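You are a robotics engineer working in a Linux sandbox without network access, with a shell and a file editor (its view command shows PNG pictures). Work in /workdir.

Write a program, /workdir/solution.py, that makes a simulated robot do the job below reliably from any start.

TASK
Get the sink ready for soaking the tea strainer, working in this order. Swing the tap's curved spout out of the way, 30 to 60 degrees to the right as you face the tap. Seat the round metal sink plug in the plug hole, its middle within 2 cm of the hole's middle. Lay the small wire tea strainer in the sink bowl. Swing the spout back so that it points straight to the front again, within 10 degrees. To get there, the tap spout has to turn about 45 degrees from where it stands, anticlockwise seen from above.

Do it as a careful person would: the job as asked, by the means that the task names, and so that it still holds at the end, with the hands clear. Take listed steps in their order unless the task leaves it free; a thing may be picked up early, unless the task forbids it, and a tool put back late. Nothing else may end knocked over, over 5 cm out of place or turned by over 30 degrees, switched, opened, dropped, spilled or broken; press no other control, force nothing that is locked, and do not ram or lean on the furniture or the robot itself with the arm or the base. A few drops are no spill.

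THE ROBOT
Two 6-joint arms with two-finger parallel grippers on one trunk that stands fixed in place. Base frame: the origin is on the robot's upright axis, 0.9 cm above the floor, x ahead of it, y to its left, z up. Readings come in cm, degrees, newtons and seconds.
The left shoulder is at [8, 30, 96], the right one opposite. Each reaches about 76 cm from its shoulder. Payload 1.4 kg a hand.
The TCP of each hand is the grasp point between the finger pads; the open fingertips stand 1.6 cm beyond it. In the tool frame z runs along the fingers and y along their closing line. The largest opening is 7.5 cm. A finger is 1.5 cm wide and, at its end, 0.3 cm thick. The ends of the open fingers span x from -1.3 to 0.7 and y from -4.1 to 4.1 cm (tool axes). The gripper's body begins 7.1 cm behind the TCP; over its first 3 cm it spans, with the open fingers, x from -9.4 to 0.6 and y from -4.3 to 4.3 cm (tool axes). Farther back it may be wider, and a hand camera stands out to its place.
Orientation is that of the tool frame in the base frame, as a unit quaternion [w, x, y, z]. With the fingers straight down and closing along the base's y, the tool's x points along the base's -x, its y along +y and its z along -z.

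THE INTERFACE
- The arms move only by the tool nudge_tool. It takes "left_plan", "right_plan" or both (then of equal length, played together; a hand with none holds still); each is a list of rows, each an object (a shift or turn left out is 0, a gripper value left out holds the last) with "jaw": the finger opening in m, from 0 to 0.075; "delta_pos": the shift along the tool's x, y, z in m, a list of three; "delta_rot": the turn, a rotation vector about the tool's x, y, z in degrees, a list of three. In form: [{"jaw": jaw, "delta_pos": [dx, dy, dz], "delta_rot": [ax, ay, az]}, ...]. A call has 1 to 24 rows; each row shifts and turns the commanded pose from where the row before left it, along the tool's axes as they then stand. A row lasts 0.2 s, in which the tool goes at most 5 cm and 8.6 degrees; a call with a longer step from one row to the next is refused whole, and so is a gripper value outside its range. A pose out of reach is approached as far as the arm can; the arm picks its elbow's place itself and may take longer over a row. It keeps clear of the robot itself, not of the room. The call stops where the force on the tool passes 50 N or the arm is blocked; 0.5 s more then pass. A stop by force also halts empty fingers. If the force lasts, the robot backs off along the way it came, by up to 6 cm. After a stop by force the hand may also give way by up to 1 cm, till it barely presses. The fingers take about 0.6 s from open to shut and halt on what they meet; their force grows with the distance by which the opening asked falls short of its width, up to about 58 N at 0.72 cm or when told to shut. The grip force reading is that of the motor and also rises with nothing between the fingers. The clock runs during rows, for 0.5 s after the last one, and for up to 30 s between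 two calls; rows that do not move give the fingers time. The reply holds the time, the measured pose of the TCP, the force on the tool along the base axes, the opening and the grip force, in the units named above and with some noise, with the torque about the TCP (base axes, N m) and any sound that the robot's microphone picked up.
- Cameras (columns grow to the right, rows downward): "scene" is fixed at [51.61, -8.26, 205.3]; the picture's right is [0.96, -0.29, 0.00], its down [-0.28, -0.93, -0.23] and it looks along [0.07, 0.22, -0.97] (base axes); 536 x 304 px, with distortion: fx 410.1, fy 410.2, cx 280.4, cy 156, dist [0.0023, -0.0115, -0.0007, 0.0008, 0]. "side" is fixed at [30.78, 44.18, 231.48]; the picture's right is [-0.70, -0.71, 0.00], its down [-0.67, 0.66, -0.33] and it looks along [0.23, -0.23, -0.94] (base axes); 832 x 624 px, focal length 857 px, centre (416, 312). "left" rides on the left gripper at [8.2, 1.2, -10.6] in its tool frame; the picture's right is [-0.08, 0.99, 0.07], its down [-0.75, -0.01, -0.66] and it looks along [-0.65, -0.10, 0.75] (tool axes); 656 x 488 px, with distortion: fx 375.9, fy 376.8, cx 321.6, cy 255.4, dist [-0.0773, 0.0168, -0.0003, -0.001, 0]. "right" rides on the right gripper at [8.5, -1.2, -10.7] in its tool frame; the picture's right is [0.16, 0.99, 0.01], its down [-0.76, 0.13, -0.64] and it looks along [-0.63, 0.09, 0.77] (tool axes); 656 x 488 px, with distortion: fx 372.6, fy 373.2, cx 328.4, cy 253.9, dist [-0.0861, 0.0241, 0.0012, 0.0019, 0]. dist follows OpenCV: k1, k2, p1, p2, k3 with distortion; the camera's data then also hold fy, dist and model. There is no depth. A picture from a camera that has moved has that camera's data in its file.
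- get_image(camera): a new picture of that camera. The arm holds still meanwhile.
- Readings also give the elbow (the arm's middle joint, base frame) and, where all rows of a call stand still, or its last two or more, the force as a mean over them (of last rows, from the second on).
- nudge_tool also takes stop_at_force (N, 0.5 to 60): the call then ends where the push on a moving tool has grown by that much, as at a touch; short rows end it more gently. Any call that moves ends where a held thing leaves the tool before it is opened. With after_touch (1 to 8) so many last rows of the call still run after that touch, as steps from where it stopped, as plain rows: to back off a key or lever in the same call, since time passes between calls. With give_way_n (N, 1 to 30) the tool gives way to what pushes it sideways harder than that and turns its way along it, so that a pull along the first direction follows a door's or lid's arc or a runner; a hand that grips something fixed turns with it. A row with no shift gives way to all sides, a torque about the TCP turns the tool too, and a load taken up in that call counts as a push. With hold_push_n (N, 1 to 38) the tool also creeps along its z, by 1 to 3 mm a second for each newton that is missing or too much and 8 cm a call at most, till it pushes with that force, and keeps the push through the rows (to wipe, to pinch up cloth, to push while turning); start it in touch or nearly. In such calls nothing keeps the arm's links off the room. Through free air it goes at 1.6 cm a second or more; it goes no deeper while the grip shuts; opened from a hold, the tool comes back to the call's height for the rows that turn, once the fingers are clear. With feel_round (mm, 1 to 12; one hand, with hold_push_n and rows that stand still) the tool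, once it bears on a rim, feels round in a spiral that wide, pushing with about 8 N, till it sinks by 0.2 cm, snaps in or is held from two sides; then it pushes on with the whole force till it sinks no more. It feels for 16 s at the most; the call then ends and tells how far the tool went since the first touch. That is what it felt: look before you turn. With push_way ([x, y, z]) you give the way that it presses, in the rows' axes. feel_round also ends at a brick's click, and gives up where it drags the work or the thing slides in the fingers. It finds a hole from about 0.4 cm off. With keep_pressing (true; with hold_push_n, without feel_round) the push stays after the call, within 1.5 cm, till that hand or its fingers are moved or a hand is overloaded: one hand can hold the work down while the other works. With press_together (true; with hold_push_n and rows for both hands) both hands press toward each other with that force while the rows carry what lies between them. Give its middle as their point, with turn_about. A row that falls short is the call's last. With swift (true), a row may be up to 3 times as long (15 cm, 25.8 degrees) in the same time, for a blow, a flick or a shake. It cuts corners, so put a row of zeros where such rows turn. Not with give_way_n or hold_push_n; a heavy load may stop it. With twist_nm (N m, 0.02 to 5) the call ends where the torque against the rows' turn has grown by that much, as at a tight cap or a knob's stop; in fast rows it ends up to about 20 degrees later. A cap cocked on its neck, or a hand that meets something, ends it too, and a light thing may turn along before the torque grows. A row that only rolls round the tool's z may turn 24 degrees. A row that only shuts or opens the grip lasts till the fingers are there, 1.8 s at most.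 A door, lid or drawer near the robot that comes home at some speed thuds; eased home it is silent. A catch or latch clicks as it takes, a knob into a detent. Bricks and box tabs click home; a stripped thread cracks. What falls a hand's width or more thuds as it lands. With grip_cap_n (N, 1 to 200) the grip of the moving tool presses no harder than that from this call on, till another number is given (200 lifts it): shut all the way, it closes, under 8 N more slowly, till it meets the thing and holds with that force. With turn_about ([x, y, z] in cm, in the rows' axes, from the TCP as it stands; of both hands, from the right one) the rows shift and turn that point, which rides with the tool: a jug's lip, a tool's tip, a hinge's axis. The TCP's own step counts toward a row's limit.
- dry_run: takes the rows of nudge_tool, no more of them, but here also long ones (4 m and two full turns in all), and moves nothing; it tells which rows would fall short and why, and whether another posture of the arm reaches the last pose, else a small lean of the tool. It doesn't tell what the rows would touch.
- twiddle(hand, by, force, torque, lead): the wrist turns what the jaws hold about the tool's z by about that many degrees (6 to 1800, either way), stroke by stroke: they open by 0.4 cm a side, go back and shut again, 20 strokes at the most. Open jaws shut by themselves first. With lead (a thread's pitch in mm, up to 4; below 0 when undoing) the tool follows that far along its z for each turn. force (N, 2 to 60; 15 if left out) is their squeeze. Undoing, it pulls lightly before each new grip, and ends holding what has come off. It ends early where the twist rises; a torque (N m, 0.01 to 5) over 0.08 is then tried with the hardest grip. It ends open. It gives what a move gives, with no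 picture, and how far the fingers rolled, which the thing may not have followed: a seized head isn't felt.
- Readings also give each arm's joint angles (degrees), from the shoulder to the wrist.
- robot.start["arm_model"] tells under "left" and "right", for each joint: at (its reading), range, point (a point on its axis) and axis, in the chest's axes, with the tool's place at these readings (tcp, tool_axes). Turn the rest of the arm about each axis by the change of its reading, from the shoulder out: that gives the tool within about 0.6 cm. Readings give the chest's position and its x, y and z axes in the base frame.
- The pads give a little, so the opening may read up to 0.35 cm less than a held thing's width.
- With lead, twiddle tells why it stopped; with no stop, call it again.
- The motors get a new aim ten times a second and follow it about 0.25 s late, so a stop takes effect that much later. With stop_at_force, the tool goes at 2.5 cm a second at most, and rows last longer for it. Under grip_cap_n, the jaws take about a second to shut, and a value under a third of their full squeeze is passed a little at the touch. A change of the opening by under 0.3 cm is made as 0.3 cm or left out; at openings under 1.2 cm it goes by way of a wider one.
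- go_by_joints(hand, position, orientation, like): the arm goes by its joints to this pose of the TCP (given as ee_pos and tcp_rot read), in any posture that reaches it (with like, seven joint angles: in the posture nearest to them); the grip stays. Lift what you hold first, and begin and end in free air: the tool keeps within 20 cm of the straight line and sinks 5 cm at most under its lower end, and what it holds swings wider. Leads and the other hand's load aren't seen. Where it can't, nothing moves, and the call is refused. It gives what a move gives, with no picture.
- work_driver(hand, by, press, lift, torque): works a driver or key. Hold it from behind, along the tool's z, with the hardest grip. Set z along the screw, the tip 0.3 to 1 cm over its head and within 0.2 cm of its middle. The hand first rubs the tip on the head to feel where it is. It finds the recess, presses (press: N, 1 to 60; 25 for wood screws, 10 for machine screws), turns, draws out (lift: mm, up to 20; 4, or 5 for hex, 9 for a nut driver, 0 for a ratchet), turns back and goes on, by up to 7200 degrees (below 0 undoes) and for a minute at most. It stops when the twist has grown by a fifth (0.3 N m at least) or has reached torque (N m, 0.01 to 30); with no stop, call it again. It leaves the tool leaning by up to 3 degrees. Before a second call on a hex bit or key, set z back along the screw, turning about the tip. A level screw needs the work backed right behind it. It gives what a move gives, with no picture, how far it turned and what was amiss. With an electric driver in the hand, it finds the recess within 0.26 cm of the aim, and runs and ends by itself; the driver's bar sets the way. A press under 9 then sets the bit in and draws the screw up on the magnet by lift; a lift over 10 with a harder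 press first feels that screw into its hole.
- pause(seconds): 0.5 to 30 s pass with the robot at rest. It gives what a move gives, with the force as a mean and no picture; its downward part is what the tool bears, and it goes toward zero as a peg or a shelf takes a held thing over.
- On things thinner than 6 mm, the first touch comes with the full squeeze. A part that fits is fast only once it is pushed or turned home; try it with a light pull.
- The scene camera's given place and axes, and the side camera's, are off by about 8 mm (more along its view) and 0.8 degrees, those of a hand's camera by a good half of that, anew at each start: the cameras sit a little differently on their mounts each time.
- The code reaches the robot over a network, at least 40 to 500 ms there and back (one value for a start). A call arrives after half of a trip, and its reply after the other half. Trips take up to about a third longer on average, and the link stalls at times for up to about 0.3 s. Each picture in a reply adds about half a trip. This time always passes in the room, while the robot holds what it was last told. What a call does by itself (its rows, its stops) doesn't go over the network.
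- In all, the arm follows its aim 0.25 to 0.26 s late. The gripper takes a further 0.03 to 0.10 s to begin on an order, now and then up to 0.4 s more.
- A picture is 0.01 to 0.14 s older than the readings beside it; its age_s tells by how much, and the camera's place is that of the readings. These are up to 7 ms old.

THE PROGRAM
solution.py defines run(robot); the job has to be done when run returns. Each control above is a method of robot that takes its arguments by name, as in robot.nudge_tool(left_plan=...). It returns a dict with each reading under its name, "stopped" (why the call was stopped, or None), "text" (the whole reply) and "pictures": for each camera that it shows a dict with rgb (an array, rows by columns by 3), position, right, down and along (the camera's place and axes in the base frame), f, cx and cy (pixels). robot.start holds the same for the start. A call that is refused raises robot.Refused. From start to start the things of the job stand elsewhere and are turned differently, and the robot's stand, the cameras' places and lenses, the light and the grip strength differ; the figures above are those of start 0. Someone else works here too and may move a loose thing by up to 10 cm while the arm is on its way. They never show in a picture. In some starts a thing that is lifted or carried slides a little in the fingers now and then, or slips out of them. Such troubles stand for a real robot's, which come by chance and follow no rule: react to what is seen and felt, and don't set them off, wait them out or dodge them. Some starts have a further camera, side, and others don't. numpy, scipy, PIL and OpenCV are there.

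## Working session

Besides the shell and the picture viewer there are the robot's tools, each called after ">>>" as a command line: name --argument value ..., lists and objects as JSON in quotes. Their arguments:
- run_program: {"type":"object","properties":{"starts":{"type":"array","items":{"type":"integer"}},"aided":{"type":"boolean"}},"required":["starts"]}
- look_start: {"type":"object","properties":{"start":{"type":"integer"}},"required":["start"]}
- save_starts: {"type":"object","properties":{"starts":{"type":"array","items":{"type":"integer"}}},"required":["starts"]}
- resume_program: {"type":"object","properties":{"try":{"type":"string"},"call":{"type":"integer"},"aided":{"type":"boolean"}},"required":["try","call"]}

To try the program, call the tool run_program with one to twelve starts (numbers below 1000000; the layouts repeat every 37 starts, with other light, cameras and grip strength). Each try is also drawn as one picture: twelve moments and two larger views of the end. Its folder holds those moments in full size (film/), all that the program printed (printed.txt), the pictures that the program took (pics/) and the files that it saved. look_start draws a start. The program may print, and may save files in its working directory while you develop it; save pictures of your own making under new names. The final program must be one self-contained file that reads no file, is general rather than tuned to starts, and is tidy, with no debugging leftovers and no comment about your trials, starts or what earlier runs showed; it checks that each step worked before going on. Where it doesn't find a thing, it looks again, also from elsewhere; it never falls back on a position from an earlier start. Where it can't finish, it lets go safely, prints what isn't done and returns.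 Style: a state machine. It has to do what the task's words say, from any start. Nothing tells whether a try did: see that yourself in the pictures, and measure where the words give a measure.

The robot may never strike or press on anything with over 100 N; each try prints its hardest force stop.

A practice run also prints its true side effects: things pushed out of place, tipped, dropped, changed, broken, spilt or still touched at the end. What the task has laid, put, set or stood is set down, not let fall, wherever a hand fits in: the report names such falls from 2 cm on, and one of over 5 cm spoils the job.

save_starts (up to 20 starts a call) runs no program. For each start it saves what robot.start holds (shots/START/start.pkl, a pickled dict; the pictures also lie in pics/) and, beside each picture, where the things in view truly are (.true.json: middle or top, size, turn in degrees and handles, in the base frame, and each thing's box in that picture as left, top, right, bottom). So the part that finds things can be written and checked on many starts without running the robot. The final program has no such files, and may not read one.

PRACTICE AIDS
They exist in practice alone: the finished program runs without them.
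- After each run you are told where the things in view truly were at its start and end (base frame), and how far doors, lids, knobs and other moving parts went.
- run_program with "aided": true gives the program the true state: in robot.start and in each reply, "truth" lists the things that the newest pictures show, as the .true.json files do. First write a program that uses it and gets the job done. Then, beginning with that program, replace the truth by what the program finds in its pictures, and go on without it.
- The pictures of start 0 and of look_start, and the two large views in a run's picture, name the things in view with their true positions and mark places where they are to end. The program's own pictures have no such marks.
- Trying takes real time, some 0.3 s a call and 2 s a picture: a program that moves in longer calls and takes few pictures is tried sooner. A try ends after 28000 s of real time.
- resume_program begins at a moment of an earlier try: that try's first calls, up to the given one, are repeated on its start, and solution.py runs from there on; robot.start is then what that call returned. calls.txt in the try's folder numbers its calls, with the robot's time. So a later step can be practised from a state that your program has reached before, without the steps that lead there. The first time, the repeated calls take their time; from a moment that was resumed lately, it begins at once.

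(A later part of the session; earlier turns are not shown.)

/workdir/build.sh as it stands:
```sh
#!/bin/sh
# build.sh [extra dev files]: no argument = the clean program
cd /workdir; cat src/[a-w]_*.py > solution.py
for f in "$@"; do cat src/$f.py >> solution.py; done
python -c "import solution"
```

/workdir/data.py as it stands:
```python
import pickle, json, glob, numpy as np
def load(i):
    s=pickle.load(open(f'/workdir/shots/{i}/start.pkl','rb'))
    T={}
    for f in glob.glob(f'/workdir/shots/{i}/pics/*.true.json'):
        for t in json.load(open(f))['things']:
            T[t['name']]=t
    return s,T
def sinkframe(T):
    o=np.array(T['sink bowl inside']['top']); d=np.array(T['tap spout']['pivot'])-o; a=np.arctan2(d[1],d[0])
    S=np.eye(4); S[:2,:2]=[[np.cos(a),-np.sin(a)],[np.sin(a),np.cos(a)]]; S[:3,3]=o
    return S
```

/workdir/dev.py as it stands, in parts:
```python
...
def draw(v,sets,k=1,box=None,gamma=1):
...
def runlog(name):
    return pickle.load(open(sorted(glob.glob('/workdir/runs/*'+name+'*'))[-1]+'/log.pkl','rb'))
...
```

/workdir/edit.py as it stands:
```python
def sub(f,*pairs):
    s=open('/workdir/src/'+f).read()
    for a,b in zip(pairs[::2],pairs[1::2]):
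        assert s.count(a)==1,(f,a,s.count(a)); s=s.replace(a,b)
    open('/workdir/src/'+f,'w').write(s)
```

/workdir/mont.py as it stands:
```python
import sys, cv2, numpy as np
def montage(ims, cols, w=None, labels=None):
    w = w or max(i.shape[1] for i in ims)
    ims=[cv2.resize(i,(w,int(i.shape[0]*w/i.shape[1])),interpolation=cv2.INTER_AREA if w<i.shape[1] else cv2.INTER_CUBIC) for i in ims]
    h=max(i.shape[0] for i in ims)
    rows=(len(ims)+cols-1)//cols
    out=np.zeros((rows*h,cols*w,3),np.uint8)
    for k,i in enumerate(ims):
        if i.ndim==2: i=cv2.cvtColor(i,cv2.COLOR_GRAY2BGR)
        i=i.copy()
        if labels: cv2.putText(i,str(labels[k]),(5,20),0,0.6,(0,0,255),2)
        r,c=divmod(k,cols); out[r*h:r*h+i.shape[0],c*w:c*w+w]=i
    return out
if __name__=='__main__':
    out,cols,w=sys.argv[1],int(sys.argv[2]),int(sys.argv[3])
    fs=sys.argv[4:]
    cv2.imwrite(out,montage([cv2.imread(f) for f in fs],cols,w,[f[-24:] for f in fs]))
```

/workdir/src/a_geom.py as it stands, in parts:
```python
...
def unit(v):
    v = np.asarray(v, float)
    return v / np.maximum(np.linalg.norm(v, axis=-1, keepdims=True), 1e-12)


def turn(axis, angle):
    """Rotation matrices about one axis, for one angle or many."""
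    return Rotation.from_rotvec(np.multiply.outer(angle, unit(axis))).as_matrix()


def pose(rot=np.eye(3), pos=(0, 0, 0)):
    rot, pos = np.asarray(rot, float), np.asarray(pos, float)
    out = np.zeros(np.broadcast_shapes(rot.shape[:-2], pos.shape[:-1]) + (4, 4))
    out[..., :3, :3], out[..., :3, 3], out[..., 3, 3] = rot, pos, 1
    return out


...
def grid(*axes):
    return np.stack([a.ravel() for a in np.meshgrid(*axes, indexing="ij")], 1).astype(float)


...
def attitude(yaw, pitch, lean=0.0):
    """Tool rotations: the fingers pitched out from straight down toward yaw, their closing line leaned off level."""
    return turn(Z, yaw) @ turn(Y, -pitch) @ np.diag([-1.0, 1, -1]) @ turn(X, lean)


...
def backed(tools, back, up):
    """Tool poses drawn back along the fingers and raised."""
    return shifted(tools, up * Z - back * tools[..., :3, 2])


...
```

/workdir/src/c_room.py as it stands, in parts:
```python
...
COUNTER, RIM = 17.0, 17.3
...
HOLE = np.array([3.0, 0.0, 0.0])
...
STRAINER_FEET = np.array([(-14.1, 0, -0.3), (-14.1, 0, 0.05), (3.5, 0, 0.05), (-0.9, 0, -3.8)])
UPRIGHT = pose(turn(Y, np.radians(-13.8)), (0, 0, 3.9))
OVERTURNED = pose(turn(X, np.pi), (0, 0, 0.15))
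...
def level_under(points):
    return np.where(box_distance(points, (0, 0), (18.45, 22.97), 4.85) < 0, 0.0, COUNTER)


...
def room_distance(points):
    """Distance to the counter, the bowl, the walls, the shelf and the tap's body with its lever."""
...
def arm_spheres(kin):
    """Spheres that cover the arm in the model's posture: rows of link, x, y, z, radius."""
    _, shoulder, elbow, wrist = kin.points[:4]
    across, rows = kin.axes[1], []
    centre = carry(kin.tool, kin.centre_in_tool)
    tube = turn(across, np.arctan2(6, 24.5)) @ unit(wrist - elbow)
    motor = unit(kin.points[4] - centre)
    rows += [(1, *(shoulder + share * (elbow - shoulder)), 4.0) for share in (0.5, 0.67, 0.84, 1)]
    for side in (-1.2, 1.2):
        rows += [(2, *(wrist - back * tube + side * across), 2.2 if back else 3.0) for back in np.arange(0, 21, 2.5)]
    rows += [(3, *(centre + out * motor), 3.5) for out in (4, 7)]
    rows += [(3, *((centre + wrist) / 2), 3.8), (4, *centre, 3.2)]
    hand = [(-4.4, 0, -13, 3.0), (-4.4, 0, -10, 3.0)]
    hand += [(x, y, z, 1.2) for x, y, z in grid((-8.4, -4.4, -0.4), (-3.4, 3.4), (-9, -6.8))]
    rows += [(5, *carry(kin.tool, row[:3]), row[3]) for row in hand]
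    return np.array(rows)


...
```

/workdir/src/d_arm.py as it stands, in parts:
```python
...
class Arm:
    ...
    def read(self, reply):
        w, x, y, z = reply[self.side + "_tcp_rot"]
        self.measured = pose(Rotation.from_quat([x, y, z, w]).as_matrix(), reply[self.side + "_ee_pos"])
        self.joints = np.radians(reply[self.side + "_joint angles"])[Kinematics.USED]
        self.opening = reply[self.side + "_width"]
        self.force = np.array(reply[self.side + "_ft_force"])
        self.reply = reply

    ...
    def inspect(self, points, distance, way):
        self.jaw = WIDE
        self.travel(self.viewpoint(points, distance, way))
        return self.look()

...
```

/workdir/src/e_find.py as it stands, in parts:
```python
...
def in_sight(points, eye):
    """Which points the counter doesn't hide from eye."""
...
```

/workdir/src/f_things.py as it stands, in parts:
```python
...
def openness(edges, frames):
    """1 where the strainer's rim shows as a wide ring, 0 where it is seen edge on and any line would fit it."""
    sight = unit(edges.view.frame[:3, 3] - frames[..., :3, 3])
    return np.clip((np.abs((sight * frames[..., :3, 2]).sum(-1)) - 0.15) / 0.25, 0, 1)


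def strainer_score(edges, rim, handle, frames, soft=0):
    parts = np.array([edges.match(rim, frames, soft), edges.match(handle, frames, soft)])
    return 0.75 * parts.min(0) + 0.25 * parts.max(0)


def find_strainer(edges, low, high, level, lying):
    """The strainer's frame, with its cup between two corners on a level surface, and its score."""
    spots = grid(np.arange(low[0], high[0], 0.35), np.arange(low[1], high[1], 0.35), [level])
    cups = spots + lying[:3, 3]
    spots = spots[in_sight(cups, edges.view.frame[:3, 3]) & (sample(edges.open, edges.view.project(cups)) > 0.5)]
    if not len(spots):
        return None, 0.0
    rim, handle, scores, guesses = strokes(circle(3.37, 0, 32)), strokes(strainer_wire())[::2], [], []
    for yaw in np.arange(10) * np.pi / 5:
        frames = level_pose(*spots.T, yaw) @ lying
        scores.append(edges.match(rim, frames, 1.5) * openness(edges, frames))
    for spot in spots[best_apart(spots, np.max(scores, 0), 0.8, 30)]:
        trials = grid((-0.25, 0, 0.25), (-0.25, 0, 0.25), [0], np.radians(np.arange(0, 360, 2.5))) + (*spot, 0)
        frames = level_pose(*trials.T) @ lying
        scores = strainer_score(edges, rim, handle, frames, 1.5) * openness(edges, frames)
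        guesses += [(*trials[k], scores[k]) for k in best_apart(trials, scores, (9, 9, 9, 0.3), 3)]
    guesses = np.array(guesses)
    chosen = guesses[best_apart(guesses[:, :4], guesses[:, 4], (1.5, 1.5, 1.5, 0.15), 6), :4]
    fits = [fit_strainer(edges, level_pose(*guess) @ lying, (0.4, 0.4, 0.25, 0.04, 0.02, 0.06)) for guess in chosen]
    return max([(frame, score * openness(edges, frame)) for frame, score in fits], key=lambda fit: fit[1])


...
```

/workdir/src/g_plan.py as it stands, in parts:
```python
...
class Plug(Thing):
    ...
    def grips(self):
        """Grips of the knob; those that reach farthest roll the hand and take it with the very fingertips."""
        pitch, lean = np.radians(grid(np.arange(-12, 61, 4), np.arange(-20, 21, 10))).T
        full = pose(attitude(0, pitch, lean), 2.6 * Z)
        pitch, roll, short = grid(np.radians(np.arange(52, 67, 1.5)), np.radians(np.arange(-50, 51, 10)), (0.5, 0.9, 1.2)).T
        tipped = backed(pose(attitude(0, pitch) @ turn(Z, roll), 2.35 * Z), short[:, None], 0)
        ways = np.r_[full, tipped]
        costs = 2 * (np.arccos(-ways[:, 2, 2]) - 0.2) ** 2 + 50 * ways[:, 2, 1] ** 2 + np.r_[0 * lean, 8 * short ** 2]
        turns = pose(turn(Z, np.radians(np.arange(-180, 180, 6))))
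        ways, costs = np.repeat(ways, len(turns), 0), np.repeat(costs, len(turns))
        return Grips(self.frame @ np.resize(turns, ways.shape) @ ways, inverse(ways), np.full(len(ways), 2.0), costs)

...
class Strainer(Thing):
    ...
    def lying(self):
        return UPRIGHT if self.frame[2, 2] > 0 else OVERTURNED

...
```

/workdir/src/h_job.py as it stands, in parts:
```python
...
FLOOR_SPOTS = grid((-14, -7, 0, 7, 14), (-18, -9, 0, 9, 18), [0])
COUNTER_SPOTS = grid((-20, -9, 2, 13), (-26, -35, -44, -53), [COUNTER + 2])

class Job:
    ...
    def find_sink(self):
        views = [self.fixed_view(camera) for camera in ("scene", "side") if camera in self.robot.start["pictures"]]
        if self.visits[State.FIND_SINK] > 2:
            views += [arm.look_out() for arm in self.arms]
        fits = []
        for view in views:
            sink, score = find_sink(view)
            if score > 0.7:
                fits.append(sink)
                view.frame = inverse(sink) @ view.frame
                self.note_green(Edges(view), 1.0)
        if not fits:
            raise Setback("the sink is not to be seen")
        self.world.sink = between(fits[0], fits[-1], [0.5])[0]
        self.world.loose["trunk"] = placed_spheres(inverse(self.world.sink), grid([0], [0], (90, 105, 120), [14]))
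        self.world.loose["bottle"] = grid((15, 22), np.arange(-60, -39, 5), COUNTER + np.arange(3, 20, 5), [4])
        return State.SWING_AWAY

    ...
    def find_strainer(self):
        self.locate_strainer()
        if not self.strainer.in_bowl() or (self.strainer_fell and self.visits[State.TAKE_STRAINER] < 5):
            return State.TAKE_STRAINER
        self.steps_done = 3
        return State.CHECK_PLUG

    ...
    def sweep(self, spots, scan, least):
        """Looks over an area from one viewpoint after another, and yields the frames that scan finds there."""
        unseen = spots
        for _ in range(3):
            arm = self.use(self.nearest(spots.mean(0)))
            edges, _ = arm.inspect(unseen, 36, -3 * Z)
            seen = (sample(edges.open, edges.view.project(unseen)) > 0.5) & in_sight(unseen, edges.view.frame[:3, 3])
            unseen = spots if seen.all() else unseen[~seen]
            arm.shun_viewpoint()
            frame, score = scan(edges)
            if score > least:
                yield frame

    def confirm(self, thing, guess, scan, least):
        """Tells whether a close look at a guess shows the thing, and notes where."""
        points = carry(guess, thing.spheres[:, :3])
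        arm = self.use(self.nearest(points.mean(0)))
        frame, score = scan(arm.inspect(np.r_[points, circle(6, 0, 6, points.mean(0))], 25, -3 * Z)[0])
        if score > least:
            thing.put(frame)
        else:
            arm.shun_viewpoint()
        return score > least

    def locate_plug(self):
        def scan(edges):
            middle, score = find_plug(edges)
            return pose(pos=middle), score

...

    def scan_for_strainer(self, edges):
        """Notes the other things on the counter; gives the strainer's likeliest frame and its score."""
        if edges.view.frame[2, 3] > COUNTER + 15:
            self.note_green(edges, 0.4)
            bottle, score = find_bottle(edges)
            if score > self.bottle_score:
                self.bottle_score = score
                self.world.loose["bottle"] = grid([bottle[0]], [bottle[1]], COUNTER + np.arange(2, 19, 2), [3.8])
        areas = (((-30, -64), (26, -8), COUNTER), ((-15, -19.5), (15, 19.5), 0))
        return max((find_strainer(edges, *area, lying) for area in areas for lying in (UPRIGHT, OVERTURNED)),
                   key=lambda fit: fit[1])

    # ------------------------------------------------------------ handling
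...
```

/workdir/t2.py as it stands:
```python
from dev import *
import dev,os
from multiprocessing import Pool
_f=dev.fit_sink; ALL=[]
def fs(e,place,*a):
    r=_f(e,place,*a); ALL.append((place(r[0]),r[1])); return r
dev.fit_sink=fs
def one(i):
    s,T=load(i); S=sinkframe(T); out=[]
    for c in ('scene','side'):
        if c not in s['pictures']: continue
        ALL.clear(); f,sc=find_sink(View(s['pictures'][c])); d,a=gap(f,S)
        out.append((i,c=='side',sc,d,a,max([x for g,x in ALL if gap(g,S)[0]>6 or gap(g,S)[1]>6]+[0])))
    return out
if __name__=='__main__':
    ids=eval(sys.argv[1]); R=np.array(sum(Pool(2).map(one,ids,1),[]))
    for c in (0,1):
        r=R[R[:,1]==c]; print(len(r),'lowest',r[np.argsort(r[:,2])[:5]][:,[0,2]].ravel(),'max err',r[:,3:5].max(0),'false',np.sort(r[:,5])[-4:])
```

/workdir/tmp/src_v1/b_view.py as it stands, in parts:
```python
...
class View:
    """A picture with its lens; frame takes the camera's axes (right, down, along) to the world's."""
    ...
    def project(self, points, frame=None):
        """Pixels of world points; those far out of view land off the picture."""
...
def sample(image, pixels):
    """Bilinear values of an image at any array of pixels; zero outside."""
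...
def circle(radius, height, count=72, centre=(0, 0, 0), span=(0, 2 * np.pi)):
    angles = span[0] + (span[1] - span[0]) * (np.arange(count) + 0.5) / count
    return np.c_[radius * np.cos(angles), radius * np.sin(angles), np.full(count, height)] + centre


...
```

```bash
cd /workdir && export OMP_NUM_THREADS=1 OPENBLAS_NUM_THREADS=1 && python - <<'E'
from edit import sub
sub('c_room.py','2.2 if back else 3.0','2.0 if back else 3.0')
sub('g_plan.py','''        pitch, roll, short = grid(np.radians(np.arange(52, 67, 1.5)), np.radians(np.arange(-50, 51, 10)), (0.5, 0.9, 1.2)).T
        tipped = backed(pose(attitude(0, pitch) @ turn(Z, roll), 2.35 * Z), short[:, None], 0)
''','''        pitch, roll, short = grid(np.arange(52, 68, 1.5), np.arange(-50, 51, 10), (0.5, 0.9, 1.2, 1.45)).T
        tipped = backed(pose(attitude(0, np.radians(pitch)) @ turn(Z, np.radians(roll)), 2.35 * Z), short[:, None], 0)
''')
sub('h_job.py','''COUNTER_SPOTS = grid((-20, -9, 2, 13), (-26, -35, -44, -53), [COUNTER + 2])''',
'''COUNTER_SPOTS = np.r_[grid((-19, -5, 9), (-27, -38, -50), [COUNTER + 2]), circle(7, COUNTER + 2, 12, (-3, -38, 0))]''',
'''            edges, _ = arm.inspect(unseen, 36, -3 * Z)
            seen = (sample(edges.open, edges.view.project(unseen)) > 0.5) & in_sight(unseen, edges.view.frame[:3, 3])
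''','''            edges, _ = arm.inspect(unseen, 33, -6 * Z)
            eye = edges.view.frame[:3, 3]
            seen = ((sample(edges.open, edges.view.project(unseen)) > 0.5) & in_sight(unseen, eye)
                    & (unit(eye - unseen)[:, 2] > 0.6))
''','''            frame, score = scan(edges)
            if score > least:
                yield frame
''','''            frame, score = scan(edges, level_under(spots[0]))
            if score > least:
                yield frame
''','''        frame, score = scan(arm.inspect(np.r_[points, circle(6, 0, 6, points.mean(0))], 25, -3 * Z)[0])
''','''        edges, _ = arm.inspect(np.r_[points, circle(6, 0, 6, points.mean(0))], 25, -3 * Z)
        frame, score = scan(edges, level_under(guess[:3, 3]))
''','''        def scan(edges):
            middle''','''        def scan(edges, _):
            middle''','''    def scan_for_strainer(self, edges):
        """Notes the other things on the counter; gives the strainer's likeliest frame and its score."""
''','''    def scan_for_strainer(self, edges, level):
        """Notes the other things on the counter; gives the strainer's likeliest frame on a level and its score."""
''','''        areas = (((-30, -64), (26, -8), COUNTER), ((-15, -19.5), (15, 19.5), 0))
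        return max((find_strainer(edges, *area, lying) for area in areas for lying in (UPRIGHT, OVERTURNED)),
                   key=lambda fit: fit[1])
''','''        return max((find_strainer(edges, level, lying) for lying in (UPRIGHT, OVERTURNED)), key=lambda fit: fit[1])
''','if score > 0.7:\n                fits','if score > 0.66:\n                fits')
sub('f_things.py','''def find_strainer(edges, low, high, level, lying):
    """The strainer's frame, with its cup between two corners on a level surface, and its score."""
    spots = grid(np.arange(low[0], high[0], 0.35), np.arange(low[1], high[1], 0.35), [level])
    cups = spots + lying[:3, 3]
''','''def find_strainer(edges, level, lying):
    """The strainer's frame on the counter or on the bowl's floor, and its score."""
    spots = grid(np.arange(-30, 26, 0.35), np.arange(-64, 20, 0.35), [level])
    spots = spots[(level_under(spots) == level) & (room_distance(spots + 3.5 * Z) > 2.5)]
    cups = spots + lying[:3, 3]
''','''        scores = strainer_score(edges, rim, handle, frames, 1.5) * openness(edges, frames)
''','''        fitting = room_distance(frames[:, :3] @ (*STRAINER_FEET[0], 1)) > -1.5
        scores = strainer_score(edges, rim, handle, frames, 1.5) * openness(edges, frames) * fitting
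''')
s=open('t2.py').read()
s=s.replace("+[0])))","+[0]),*(f-S)[:3,3],S[2,3]))").replace("np.sort(r[:,5])[-4:])","np.sort(r[:,5])[-4:],'xyz',r[:,6:].mean(0),r[:,6:].std(0),'worst',r[np.argsort(-r[:,3])[:3]][:,[0,6,7,8]].ravel())")
open('t2.py','w').write(s)
E
python t2.py "range(40)"
```

```text
40 lowest [31.    0.72  6.    0.77  9.    0.8   3.    0.81 20.    0.82] max err [4.73 1.23] false [0.56 0.58 0.6  0.6 ] xyz [ 0.18  0.01  0.06 74.16] [1.33 1.16 1.1  0.61] worst [ 3.    4.16  1.93 -1.15 35.   -2.47  0.61  2.72  1.    1.23  1.92 -2.3 ]
40 lowest [16.    0.96  7.    0.97 22.    0.98 21.    1.05 11.    1.08] max err [2.46 0.68] false [0.59 0.6  0.64 0.64] xyz [ 0.13  0.09  0.29 74.16] [0.65 0.71 0.62 0.61] worst [39.    0.25  1.2   2.14 21.    1.49  0.97  1.03 37.    0.79  1.16  1.46]
```

```bash
cd /workdir && cat > src/x_noside.py <<'E'
_run0=_run
def _run(robot):
    robot.start['pictures'].pop('side',None); _run0(robot)
E
./build.sh x_dev x_noside && echo built
```

```text
built
```

>>> run_program --starts '[3,35,31,6,7,8,10,36]' --aided true

```text
start 3: the program ran to its end; ended at 117 s after 50 calls; force stops 0; side effects: none; picture: runs/020_start3/film.png
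truly, at the start (base frame, cm): tap spout middle [75.1, -56.3, 117.6], turned to 0.0 degrees (shut 0.0, open 60.0); plug middle [79.6, -33.9, 74.7], turned 170.0 degrees; kitchen sink plug hole top [66.7, -46.6, 73.4], turned -139.0 degrees; tea strainer middle [32.2, -72.9, 92.7], turned -98.0 degrees; sink bowl inside top [64.8, -44.4, 73.4], turned -139.0 degrees
truly, at the end (base frame, cm): tap spout middle [72.4, -61.5, 117.6], turned to 44.7 degrees (shut 0.0, open 60.0); plug middle [80.8, -35.8, 74.7], turned 176.0 degrees; kitchen sink plug hole top [66.7, -46.6, 73.4], turned -139.0 degrees; tea strainer middle [32.2, -72.9, 92.7], turned -98.0 degrees; sink bowl inside top [64.8, -44.4, 73.4], turned -139.0 degrees
truly, parts that move: tap spout turns from 0 (shut) to 60 (open) degrees: 0 at the start, -0.8 to 44.7 on the way, 44.7 at the end; tap lever turns from 0 (shut) to 40 (open) degrees: 0 at the start, 0 to 0 on the way, 0 at the end; left sink unit sink cupboard door turns from 0 (shut) to 94 (open) degrees: 0 at the start, 0 to 0 on the way, 0 at the end
Setback in take_plug: no arm reaches the plug
Setback in take_plug: no arm reaches the plug
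Setback in take_plug: the fingers missed the plug
Setback in take_plug: no arm reaches the plug
Setback in take_plug: no arm reaches the plug
Setback in take_plug: no arm reaches the plug
Setback in take_plug: no arm reaches the plug
Setback in take_plug: no arm reaches the plug
Setback in take_plug: no arm reaches the plug
Setback in take_plug: no arm reaches the plug
Not done: seating the plug; laying the strainer in the bowl; swinging the spout back.

start 35: the program ran to its end; ended at 221 s after 91 calls; force stops 0; side effects: none; picture: runs/020_start35/film.png
truly, at the start (base frame, cm): tap spout middle [77.7, 37.5, 118.8], turned to 0.0 degrees (shut 0.0, open 60.0); plug middle [49.2, 54.0, 75.9], turned 12.0 degrees; kitchen sink plug hole top [65.0, 37.7, 74.6], turned -91.0 degrees; tea strainer middle [65.0, 2.6, 93.9], turned 151.0 degrees; sink bowl inside top [62.0, 37.7, 74.6], turned -91.0 degrees; dish cloth middle [50.3, -50.1, 91.7], its own corners [[33.9, -35.1, 91.7], [35.3, -65.4, 91.7], [65.7, -64.5, 91.7], [64.3, -34.3, 91.7]], 100% lying open; top sink unit drawer middle [54.0, -40.2, 79.2], slid to 0.0 (shut 0.0, open 47.5); sponge middle [46.0, -9.8, 93.2]
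truly, at the end (base frame, cm): tap spout middle [77.7, 37.4, 118.8], turned to 0.7 degrees (shut 0.0, open 60.0); plug middle [65.2, 36.9, 75.9], turned -149.0 degrees; kitchen sink plug hole top [65.0, 37.7, 74.6], turned -91.0 degrees; tea strainer middle [60.9, 47.9, 77.0], turned -156.0 degrees; sink bowl inside top [62.0, 37.7, 74.6], turned -91.0 degrees; dish cloth middle [50.3, -50.1, 91.7], its own corners [[33.9, -35.1, 91.7], [35.3, -65.4, 91.7], [65.7, -64.5, 91.7], [64.3, -34.3, 91.7]], 100% lying open; top sink unit drawer middle [54.0, -40.2, 79.2], slid to 0.0 (shut 0.0, open 47.5); sponge middle [46.0, -9.8, 93.2]
truly, parts that move: tap spout turns from 0 (shut) to 60 (open) degrees: 0 at the start, -0.3 to 46.1 on the way, 0.7 at the end; top sink unit drawer slides from 0 (shut) to 475 (open) mm: 0 at the start, 0 to 0 on the way, 0 at the end; tap lever turns from 0 (shut) to 40 (open) degrees: 0 at the start, 0 to 0 on the way, 0 at the end; left sink unit sink cupboard door turns from 0 (shut) to 94 (open) degrees: 0 at the start, 0 to 0 on the way, 0 at the end
Done.

start 31: the program ran to its end; ended at 748 s after 255 calls; force stops 0; side effects: strainer is still touched; picture: runs/020_start31/film.png
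truly, at the start (base frame, cm): tap spout middle [78.7, 14.4, 119.1], turned to 0.0 degrees (shut 0.0, open 60.0); plug middle [68.2, 27.8, 76.2], turned 151.0 degrees; kitchen sink plug hole top [66.0, 14.7, 74.9], turned -91.0 degrees; tea strainer middle [56.1, -19.3, 94.2], turned 26.0 degrees; sink bowl inside top [63.0, 14.8, 74.9], turned -91.0 degrees; sponge middle [43.1, -28.7, 93.5]; dish brush middle [47.6, -44.7, 93.9], turned 21.0 degrees; dish cloth middle [50.4, -72.9, 92.0], its own corners [[34.2, -57.7, 92.0], [35.3, -88.0, 92.0], [65.7, -87.4, 92.0], [64.6, -57.2, 92.0]], 100% lying open; top sink unit drawer middle [54.2, -63.0, 79.5], slid to 0.0 (shut 0.0, open 47.5)
truly, at the end (base frame, cm): tap spout middle [80.9, 8.8, 119.1], turned to 45.5 degrees (shut 0.0, open 60.0); plug middle [65.8, 14.7, 76.3], turned 149.0 degrees; kitchen sink plug hole top [66.0, 14.7, 74.9], turned -91.0 degrees; tea strainer middle [26.3, 33.5, 102.6], turned -151.0 degrees; sink bowl inside top [63.0, 14.8, 74.9], turned -91.0 degrees; sponge middle [43.1, -28.7, 93.5]; dish brush middle [47.6, -44.7, 93.9], turned 21.0 degrees
truly, parts that move: tap spout turns from 0 (shut) to 60 (open) degrees: 0 at the start, -0.4 to 45.5 on the way, 45.5 at the end; top sink unit drawer slides from 0 (shut) to 475 (open) mm: 0 at the start, 0 to 0 on the way, 0 at the end; tap lever turns from 0 (shut) to 40 (open) degrees: 0 at the start, 0 to 0 on the way, 0 at the end; right sink unit sink cupboard door turns from 0 (shut) to 94 (open) degrees: 0 at the start, 0 to 0 on the way, 0 at the end
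Setback in swing_away: the right arm does not reach
Setback in seat_plug: the left arm was stopped: stopped in row 5 (left hand): the held thing left the tool; the commanded pose is now the measured one
Setback in take_plug: the fingers missed the plug
Setback in find_strainer: the strainer is not to be seen
Setback in find_strainer: the strainer is not to be seen
Setback in find_strainer: the strainer is not to be seen
Setback in find_strainer: the strainer is not to be seen
Setback in find_strainer: the strainer is not to be seen
Setback in find_strainer: the strainer is not to be seen
Setback in find_strainer: the strainer is not to be seen
Setback in find_strainer: the strainer is not to be seen
Not done: laying the strainer in the bowl; swinging the spout back.

start 6: the program ran to its end; ended at 221 s after 88 calls; force stops 0; side effects: none; picture: runs/020_start6/film.png
truly, at the start (base frame, cm): tap spout middle [80.2, 17.0, 118.1], turned to 0.0 degrees (shut 0.0, open 60.0); plug middle [65.5, 24.2, 75.2], turned -22.0 degrees; kitchen sink plug hole top [67.5, 17.1, 73.8], turned -91.0 degrees; tea strainer middle [59.6, -26.6, 93.2], turned 100.0 degrees; sink bowl inside top [64.5, 17.1, 73.8], turned -91.0 degrees; sponge middle [42.4, -35.2, 92.5]; dish brush middle [56.9, -47.4, 92.8], turned 8.0 degrees; dish cloth middle [53.3, -70.8, 90.9], its own corners [[36.8, -55.9, 90.9], [38.4, -86.1, 91.0], [68.8, -85.1, 90.9], [67.2, -54.9, 90.9]], 100% lying open; top sink unit drawer middle [56.9, -60.8, 78.5], slid to 0.0 (shut 0.0, open 47.5)
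truly, at the end (base frame, cm): tap spout middle [80.2, 16.9, 118.1], turned to 0.5 degrees (shut 0.0, open 60.0); plug middle [67.2, 17.5, 75.2], turned -94.0 degrees; kitchen sink plug hole top [67.5, 17.1, 73.8], turned -91.0 degrees; tea strainer middle [69.2, 4.5, 76.2], turned 173.0 degrees; sink bowl inside top [64.5, 17.1, 73.8], turned -91.0 degrees; sponge middle [42.4, -35.2, 92.5]
truly, parts that move: tap spout turns from 0 (shut) to 60 (open) degrees: 0 at the start, -0.1 to 46.7 on the way, 0.5 at the end; top sink unit drawer slides from 0 (shut) to 475 (open) mm: 0 at the start, 0 to 0 on the way, 0 at the end; tap lever turns from 0 (shut) to 40 (open) degrees: 0 at the start, 0 to 0 on the way, 0 at the end
Setback in take_strainer: the strainer does not show where it was
Done.

start 7: the program ran to its end; ended at 215 s after 82 calls; force stops 0; side effects: none; picture: runs/020_start7/film.png
truly, at the start (base frame, cm): tap spout middle [62.6, 70.2, 117.8], turned to 0.0 degrees (shut 0.0, open 60.0); plug middle [56.4, 59.4, 74.9], turned 174.0 degrees; kitchen sink plug hole top [52.9, 62.0, 73.6], turned -50.0 degrees; tea strainer middle [72.6, 24.2, 93.0], turned 130.0 degrees; sink bowl inside top [50.6, 60.0, 73.6], turned -50.0 degrees; sponge middle [66.7, 13.7, 92.2]
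truly, at the end (base frame, cm): tap spout middle [62.6, 70.2, 117.8], turned to -0.0 degrees (shut 0.0, open 60.0); plug middle [52.7, 62.1, 75.1], turned 167.0 degrees; kitchen sink plug hole top [52.9, 62.0, 73.6], turned -50.0 degrees; tea strainer middle [45.5, 61.6, 76.0], turned -108.0 degrees; sink bowl inside top [50.6, 60.0, 73.6], turned -50.0 degrees
truly, parts that move: tap spout turns from 0 (shut) to 60 (open) degrees: 0 at the start, -0.5 to 45.4 on the way, -0 at the end; tap lever turns from 0 (shut) to 40 (open) degrees: 0 at the start, 0 to 0 on the way, 0 at the end; top sink unit drawer slides from 0 (shut) to 475 (open) mm: 0 at the start, 0 to 0 on the way, 0 at the end
Done.

start 8: the program ran to its end; ended at 263 s after 107 calls; force stops 0; side effects: none; picture: runs/020_start8/film.png
truly, at the start (base frame, cm): tap spout middle [77.9, 18.4, 119.2], turned to 0.0 degrees (shut 0.0, open 60.0); plug middle [51.8, 27.3, 76.3], turned 57.0 degrees; kitchen sink plug hole top [65.2, 17.5, 75.0], turned -86.0 degrees; tea strainer middle [54.4, -14.0, 94.3], turned -4.0 degrees; sink bowl inside top [62.2, 17.2, 75.0], turned -86.0 degrees; sponge middle [44.7, -27.8, 93.6]; dish brush middle [56.7, -46.6, 93.9], turned 33.0 degrees; dish cloth middle [58.4, -71.3, 92.0], its own corners [[40.7, -57.8, 92.1], [44.8, -87.8, 92.1], [75.0, -84.3, 92.1], [70.9, -54.3, 92.1]], 100% lying open
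truly, at the end (base frame, cm): tap spout middle [77.9, 18.2, 119.2], turned to 1.5 degrees (shut 0.0, open 60.0); plug middle [65.4, 17.4, 76.5], turned -50.0 degrees; kitchen sink plug hole top [65.2, 17.5, 75.0], turned -86.0 degrees; tea strainer middle [63.7, 9.1, 77.3], turned -6.0 degrees; sink bowl inside top [62.2, 17.2, 75.0], turned -86.0 degrees; sponge middle [44.7, -27.8, 93.6]; dish brush middle [56.7, -46.6, 93.9], turned 33.0 degrees
truly, parts that move: tap spout turns from 0 (shut) to 60 (open) degrees: 0 at the start, -0.4 to 45.1 on the way, 1.5 at the end; tap lever turns from 0 (shut) to 40 (open) degrees: 0 at the start, 0 to 0 on the way, 0 at the end; left sink unit sink cupboard door turns from 0 (shut) to 94 (open) degrees: 0 at the start, 0 to 0 on the way, 0 at the end
Setback in take_plug: the fingers missed the plug
Done.

start 10: the program ran to its end; ended at 209 s after 84 calls; force stops 0; side effects: none; picture: runs/020_start10/film.png
truly, at the start (base frame, cm): tap spout middle [77.2, 15.9, 117.4], turned to 0.0 degrees (shut 0.0, open 60.0); plug middle [73.1, 23.3, 74.5], turned 101.0 degrees; kitchen sink plug hole top [64.5, 16.3, 73.1], turned -92.0 degrees; tea strainer middle [58.7, -23.0, 92.5], turned 131.0 degrees; sink bowl inside top [61.5, 16.4, 73.1], turned -92.0 degrees; sponge middle [38.6, -27.7, 91.8]; dish brush middle [54.5, -49.7, 92.1], turned 0.0 degrees; dish cloth middle [48.2, -71.2, 90.2], its own corners [[32.1, -55.9, 90.2], [33.0, -86.2, 90.2], [63.4, -85.9, 90.2], [62.5, -55.6, 90.2]], 100% lying open; top sink unit drawer middle [52.1, -61.3, 77.8], slid to 0.0 (shut 0.0, open 47.5)
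truly, at the end (base frame, cm): tap spout middle [77.2, 15.9, 117.4], turned to 0.1 degrees (shut 0.0, open 60.0); plug middle [64.8, 15.5, 74.5], turned 47.0 degrees; kitchen sink plug hole top [64.5, 16.3, 73.1], turned -92.0 degrees; tea strainer middle [62.1, 6.0, 75.5], turned -162.0 degrees; sink bowl inside top [61.5, 16.4, 73.1], turned -92.0 degrees; sponge middle [38.6, -27.7, 91.8]
truly, parts that move: tap spout turns from 0 (shut) to 60 (open) degrees: 0 at the start, -2.5 to 46.4 on the way, 0.1 at the end; top sink unit drawer slides from 0 (shut) to 475 (open) mm: 0 at the start, 0 to 0 on the way, 0 at the end; tap lever turns from 0 (shut) to 40 (open) degrees: 0 at the start, 0 to 0 on the way, 0 at the end
Done.

start 36: the program ran to its end; ended at 258 s after 105 calls; force stops 0; side effects: none; picture: runs/020_start36/film.png
truly, at the start (base frame, cm): tap spout middle [77.3, 23.7, 118.0], turned to 0.0 degrees (shut 0.0, open 60.0); plug middle [59.5, 37.4, 75.2], turned 66.0 degrees; kitchen sink plug hole top [64.7, 22.5, 73.8], turned -84.0 degrees; tea strainer middle [64.4, -19.6, 93.2], turned 79.0 degrees; sink bowl inside top [61.7, 22.2, 73.8], turned -84.0 degrees; sponge middle [54.3, -28.4, 92.4]; dish brush middle [62.8, -41.0, 92.8], turned 6.0 degrees; tap lever middle [85.7, 18.6, 98.0], turned to 0.0 degrees (shut 0.0, open 40.0); top sink unit drawer middle [62.5, -56.1, 78.5], slid to 0.0 (shut 0.0, open 47.5); dish cloth middle [59.9, -66.4, 90.9], its own corners [[42.0, -53.3, 90.9], [46.8, -83.2, 90.9], [76.9, -79.0, 90.9], [72.1, -49.1, 90.9]], 100% lying open
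truly, at the end (base frame, cm): tap spout middle [77.3, 23.8, 118.0], turned to -0.3 degrees (shut 0.0, open 60.0); plug middle [64.7, 22.5, 75.2], turned -60.0 degrees; kitchen sink plug hole top [64.7, 22.5, 73.8], turned -84.0 degrees; tea strainer middle [54.9, 12.8, 76.2], turned 96.0 degrees; sink bowl inside top [61.7, 22.2, 73.8], turned -84.0 degrees; sponge middle [54.3, -28.4, 92.4]
truly, parts that move: tap spout turns from 0 (shut) to 60 (open) degrees: 0 at the start, -0.3 to 45.4 on the way, -0.3 at the end; tap lever turns from 0 (shut) to 40 (open) degrees: 0 at the start, 0 to 0 on the way, 0 at the end; top sink unit drawer slides from 0 (shut) to 475 (open) mm: 0 at the start, 0 to 0 on the way, 0 at the end; left sink unit sink cupboard door turns from 0 (shut) to 94 (open) degrees: 0 at the start, 0 to 0 on the way, 0 at the end
Done.
```

```bash
cd /workdir && python chk.py 020
```

```text
10 KAApTSpstLscBB sink 0.89 look>=0.34 cl 1.8 A set_jaw F 16 L settle w 2.24 1.92 1.72 2.24
     plug 80 82 74 77 75; str 71 81 61; fit 74; spout 24(4.0) 53 57 41;
3 KAApT!pT!pT!pT!pT!pT!pT!pT!pT!pT! sink 0.81 look>=0.72 cl -0.3 T settle F 15 A settle w 2.19 0.0
     plug 75 77 77 71 63 71 66 67 69 71 67 72; str ; fit ; spout 40 49;
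31 KA!AApTS!SpTSpstLscT!ps!s!s!s!s!s!s!s! sink 0.73 look>=0.41 cl 0.8 L release F 18 A glide w 2.26 1.99 1.96 0.56 0.0
     plug 72 74 72 81 67 63 63(12.4) 42(10.8) 60; str 85 74 56 28(16.7) 28(18.9) 24(7.4) 33(10.0) 33(87.0) 29(78.2) 32(18.0) 33(45.8) 27(24.7) 31(37.1) 26(18.6) 41(51.2) 30(20.0) 30(43.7) 33(77.2) 37(41.3) 28(32.6) 30(14.1) 26(14.5) 31(89.7) 32(84.0) 29(53.7) 37(42.5) 26(16.3) 33(25.8) 36(14.1) 25(72.6) 33(51.5) 36(78.0) 31(44.6) 30(22.6) 41(16.9) 24(6.3) 30(16.6) 32(50.4) 38(52.1) 21(10.3) 35(51.6) 41(37.2) 25(5.4) 30(28.6) 30(6.9) 33(74.3) 27(76.1) 37(52.1) 22(9.3) 30(15.1) 31(31.7) 22(16.4) 25(13.3) 37(68.2) 28(76.9) 40(59.9) 25(51.9) 29(54.5) 32(52.8) 33(25.2) 27(10.6) 33(22.2) 46(51.1) 29(29.1) 43(85.2) 28(84.7) 24(47.5); fit 34; spout 26 34 41; S:glide:stopped in row 5 (left hand): the held thing left the tool; the comman
35 KAApTSpstLscBB sink 0.91 look>=0.47 cl -0.0 L release F 14 t settle w 2.2 2.13 0.59 2.24
     plug 68 62 62 68 75; str 68 89 59; fit 42; spout 45 52 50 24;
36 KAApTSpstLstLscBB sink 0.83 look>=0.49 cl 2.0 B set_jaw F 13 t settle w 2.22 1.95 0.51 1.72 2.22
     plug 89 85 78 47 65 71 69; str 72 79 64 59; fit 56 53; spout 51 60 64 37;
6 KAApTSpst!stLscBB sink 0.78 look>=0.47 cl 0.9 L release F 11 B settle w 2.3 1.99 0.7 2.22
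     plug 87 78 73 56 63; str 49 67 70 63; fit 31 34; spout 31(4.0) 66 46 39;
7 KAApTSpstLscBB sink 1.22 look>=0.00 cl 1.2 t settle F 11 A glide w 2.16 1.94 0.65 2.18
     plug 90 73 73 46 76 67 63; str 83 68 58; fit 38; spout 38 44 25 35;
8 KAApTSpstLscT!pscBB sink 0.86 look>=0.45 cl 1.3 L release F 17 L glide w 2.18 1.92 0.63 0.48 2.29
     plug 87 84 58 61 51(13.5) 44(10.8) 38(12.1) 75 51 76; str 35(41.3) 51 85 78 77; fit 38; spout 47 72 47 52;
```

```bash
cd /workdir; export OMP_NUM_THREADS=1 OPENBLAS_NUM_THREADS=1 && sed -n '/STATE check_plug/,/STATE find_strainer/p' runs/020_start31/trace.txt | sed 's/array//g; s/lag.*F/F/' | cut -c1-120; grep -B8 -m1 'does not reach' runs/020_start31/trace.txt | cut -c1-130; cat > q.py <<'E'
from dev import *
ims=[]
for r in ('020_start31','020_start8'):
  L=runlog(r); n=[i for i,l in enumerate(L) if l['tag']=='check_plug'][0]
  for l in L[n:n+3]:
    v=View(l['pic']); v.frame=l['true']@l['cam']; f=l['found'][0][1]; c=v.project((f+HOLE)/2)
    ims.append(draw(v,[(circle(3.4,.3,30,f),(0,0,255))],1,(*(c-160),*(c+160)),.8))
cv2.imwrite('tmp/m.png',montage(ims,3))
E
python q.py
```

```text
STATE check_plug
     travel r t209 [-40.7 -39.9  28.7] y25 p13 l-1 F [1. 1. 2.] w 7.46 0.0 cl13.4 
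     travel l t214 [ 5.1 -0.4 16.9] y-104 p8 l35 F [-6.  3.  0.] w 7.45 0.1 cl10.9 
   look 17 0.58 [ 5.1 -0.2 17. ] y-104 p8 l34
   FOUND plug 0.63 [-8.3 -5.5  0. ] truth (([ 2.8, -0. ,  0. ]), 0)
STATE take_plug
   plan left 4.6 [-8.3 -5.5  2.6] y-102 p40 l8 2.0
   plan right 62.1 [-8.2 -5.9  2.7] y129 p44 l-30 2.0
     travel l t220 [-8.3 -4.   8.1] y-102 p40 l7 F [11. -3. -0.] w 4.22 0.1 cl2.9 
   look 18 0.79 [-8.4 -4.5  8. ] y-102 p40 l7
   FOUND plug 0.42 [-6.8 -4.9  0. ] truth (([ 2.8, -0. ,  0. ]), 0)
     settle l t223 [-6.5 -4.5  5.3] y-102 p40 l8 F [-8. -0.  0.] w 4.22 0.0 cl3.7 
     settle l t224 [-6.8 -4.1  5.1] y-102 p40 l7 F [ 6. -1. -1.] w 4.22 0.0 cl3.6 
     settle l t225 [-6.9 -4.1  5.6] y-102 p41 l7 F [ 6. -1. -1.] w 4.22 0.1 cl4.1 
     settle l t227 [-6.3 -5.   3.6] y-101 p41 l9 F [-1.  0.  5.] w 4.2 0.1 cl2.2 
     settle l t229 [-6.3 -5.2  3.6] y-102 p42 l9 F [0. 1. 6.] w 4.18 0.1 cl2.2 
     settle l t230 [-6.2 -5.3  3.4] y-102 p42 l9 F [2. 1. 8.] w 4.18 0.1 cl2.1 
     settle l t232 [-6.3 -5.2  3.4] y-102 p42 l9 F [1. 1. 9.] w 4.17 0.0 cl2.1 
     set_jaw l t234 [-7.2 -4.7  1.6] y-102 p40 l7 F [-3.  0.  6.] w 0.0 0.6 cl1.4 
Setback in take_plug: the fingers missed the plug
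STATE find_plug
     release l t241 [-7.1 -5.   2. ] y-102 p40 l7 F [-5.  1.  7.] w 3.49 0.1 cl1.8 
     release l t243 [-7.3 -3.5  7.2] y-102 p39 l6 F [-3. -0. -2.] w 3.47 0.1 cl4.0 
     travel l t247 [-7.1 -2.4 12. ] y-63 p11 l10 F [ 1.  0. -1.] w 3.49 0.0 cl4.7 
   look 19 0.53 [-7.  -2.3 12.1] y-63 p11 l10
   FOUND plug 0.60 [ 3.  -0.1  0. ] truth (([ 2.8, -0. ,  0. ]), 0)
STATE find_strainer
     travel l t5 [-29.3   8.   39.8] y-13 p29 l-16 lag [ 0.  -0.2  0.5] F [ 0.  1. -2.] w 7.5 0.1 cl12.6 
   look 0 1.20 [-31.8   6.2  38.8] y-10 p27 l-17
     travel l t8 [-18.7   0.6  44.7] y-6 p45 l-17 lag [ 0.5 -0.2  0.1] F [-4.  2. -6.] w 7.5 0.1 cl10.3 
   look 1 0.98 [-18.9   0.5  44.6] y-6 p45 l-17
   FOUND spout 0.26 -0.5 truth 0.0
     travel l t13 [-41.9  14.9  29. ] y9 p9 l-1 lag [-0.3  0.3  0. ] F [1. 1. 1.] w 7.5 0.1 cl9.8 
     travel r t17 [-27.6 -17.5  36.7] y30 p40 l15 lag [0.2 0.2 0.8] F [ 1.  0. -3.] w 7.5 0.0 cl9.3 
   look 2 1.03 [-30.  -19.   36.1] y33 p42 l13
Setback in swing_away: the right arm does not reach
```

View /workdir/tmp/m.png

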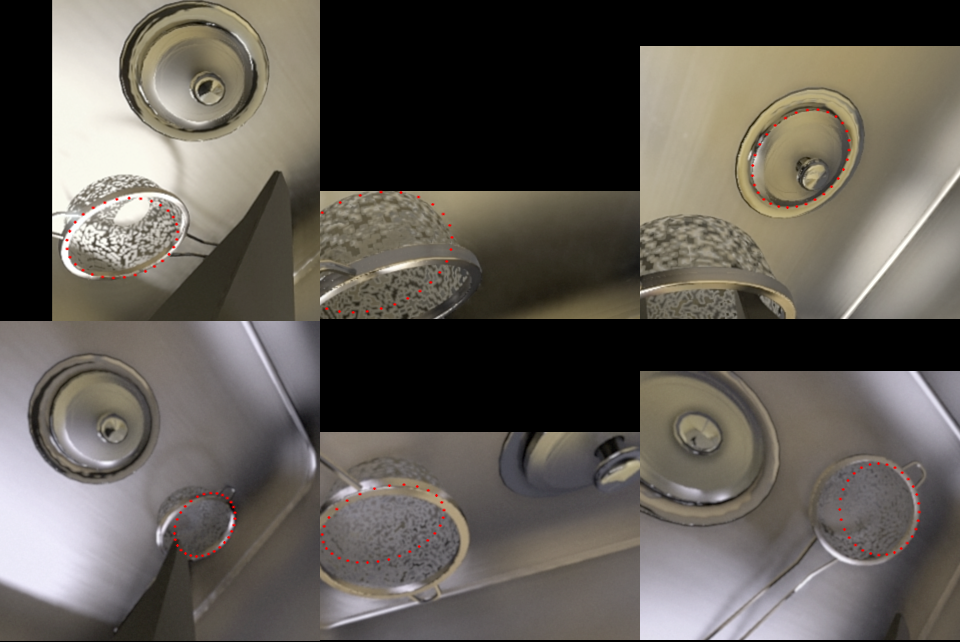

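```bash
cd /workdir; grep -B14 -A8 -m1 'fingers missed' runs/020_start3/trace.txt | sed 's/array//g' | cut -c1-130; grep -E 'FOUND plug' runs/020_start3/trace.txt | head -3 | cut -c1-60
```

```text
     travel r t52 [-0.5 11.5 22.3] y-56 p-33 l61 lag [ 0.1 -0.2 -0.4] F [-7.  3.  0.] w 7.5 0.0 cl9.4 
   look 6 0.81 [-0.5 11.6 22.1] y-57 p-33 l61
   FOUND plug 0.71 [ 1.8 18.   0. ] truth (([ 1.8, 18.1, -0.1]), 0)
STATE take_plug
   plan left inf
   plan right 56.0 [ 1.2 16.8  3. ] y86 p58 l-35 2.0
     travel r t62 [ 0.6 14.8  9.6] y86 p59 l-35 lag [-0.2  0.2 -1. ] F [-4.  0.  2.] w 3.61 0.1 cl4.1 
   look 7 0.73 [ 0.3 14.8  9.3] y86 p58 l-36
   FOUND plug 0.63 [ 1.6 18.1  0. ] truth (([ 1.8, 18.1, -0.1]), 0)
     settle r t64 [ 0.9 16.2  5.7] y86 p57 l-35 lag [-0.2  0.3 -0.6] F [-6. -0.  2.] w 3.61 0.1 cl2.2 
     settle r t66 [ 1.3 17.3  3.3] y85 p60 l-38 lag [-0.5  0.2 -0.8] F [ 9.  0. -4.] w 3.59 0.2 cl-0.3 
     settle r t67 [ 1.2 17.1  3.2] y85 p60 l-37 lag [-0.1  0.1  0.4] F [-6.  1.  1.] w 3.61 0.0 cl-0.1 
     settle r t68 [ 1.1 17.1  3.3] y85 p59 l-36 lag [-0.2  0.   0.1] F [ 4. -0. -1.] w 3.61 0.1 cl0.1 
     set_jaw r t71 [ 1.1 17.1  3.4] y85 p59 l-37 lag [-0.2 -0.   0. ] F [ 4.  0. -2.] w 0.0 0.1 cl0.1 
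Setback in take_plug: the fingers missed the plug
STATE find_plug
     release r t73 [ 0.9 17.   3.1] y85 p59 l-36 lag [-0.1 -0.1  0.2] F [ 3. -0. -2.] w 3.61 0.1 cl0.1 
     release r t74 [ 0.  15.3  7.5] y86 p58 l-35 lag [ 0.2 -0.1  1.3] F [ 7.  1. -3.] w 3.61 0.0 cl2.5 
     travel r t83 [-0.4 12.4 22.6] y-40 p-15 l64 lag [-0.1  0.1  0.7] F [ 7. -2. -0.] w 7.5 0.1 cl9.4 
   look 8 0.82 [-0.4 12.2 22.3] y-40 p-15 l64
   FOUND plug 0.71 [ 3.9 17.7  0. ] truth (([ 4. , 17.7, -0.1]), 0)
STATE take_plug
   plan left inf
   FOUND plug 0.75 [ 2.  18.4  0. ] truth (array([ 1.8, 18.1
   FOUND plug 0.77 [ 1.8 18.   0. ] truth (array([ 1.8, 18.1
   FOUND plug 0.77 [ 1.9 18.   0. ] truth (array([ 1.8, 18.1
```

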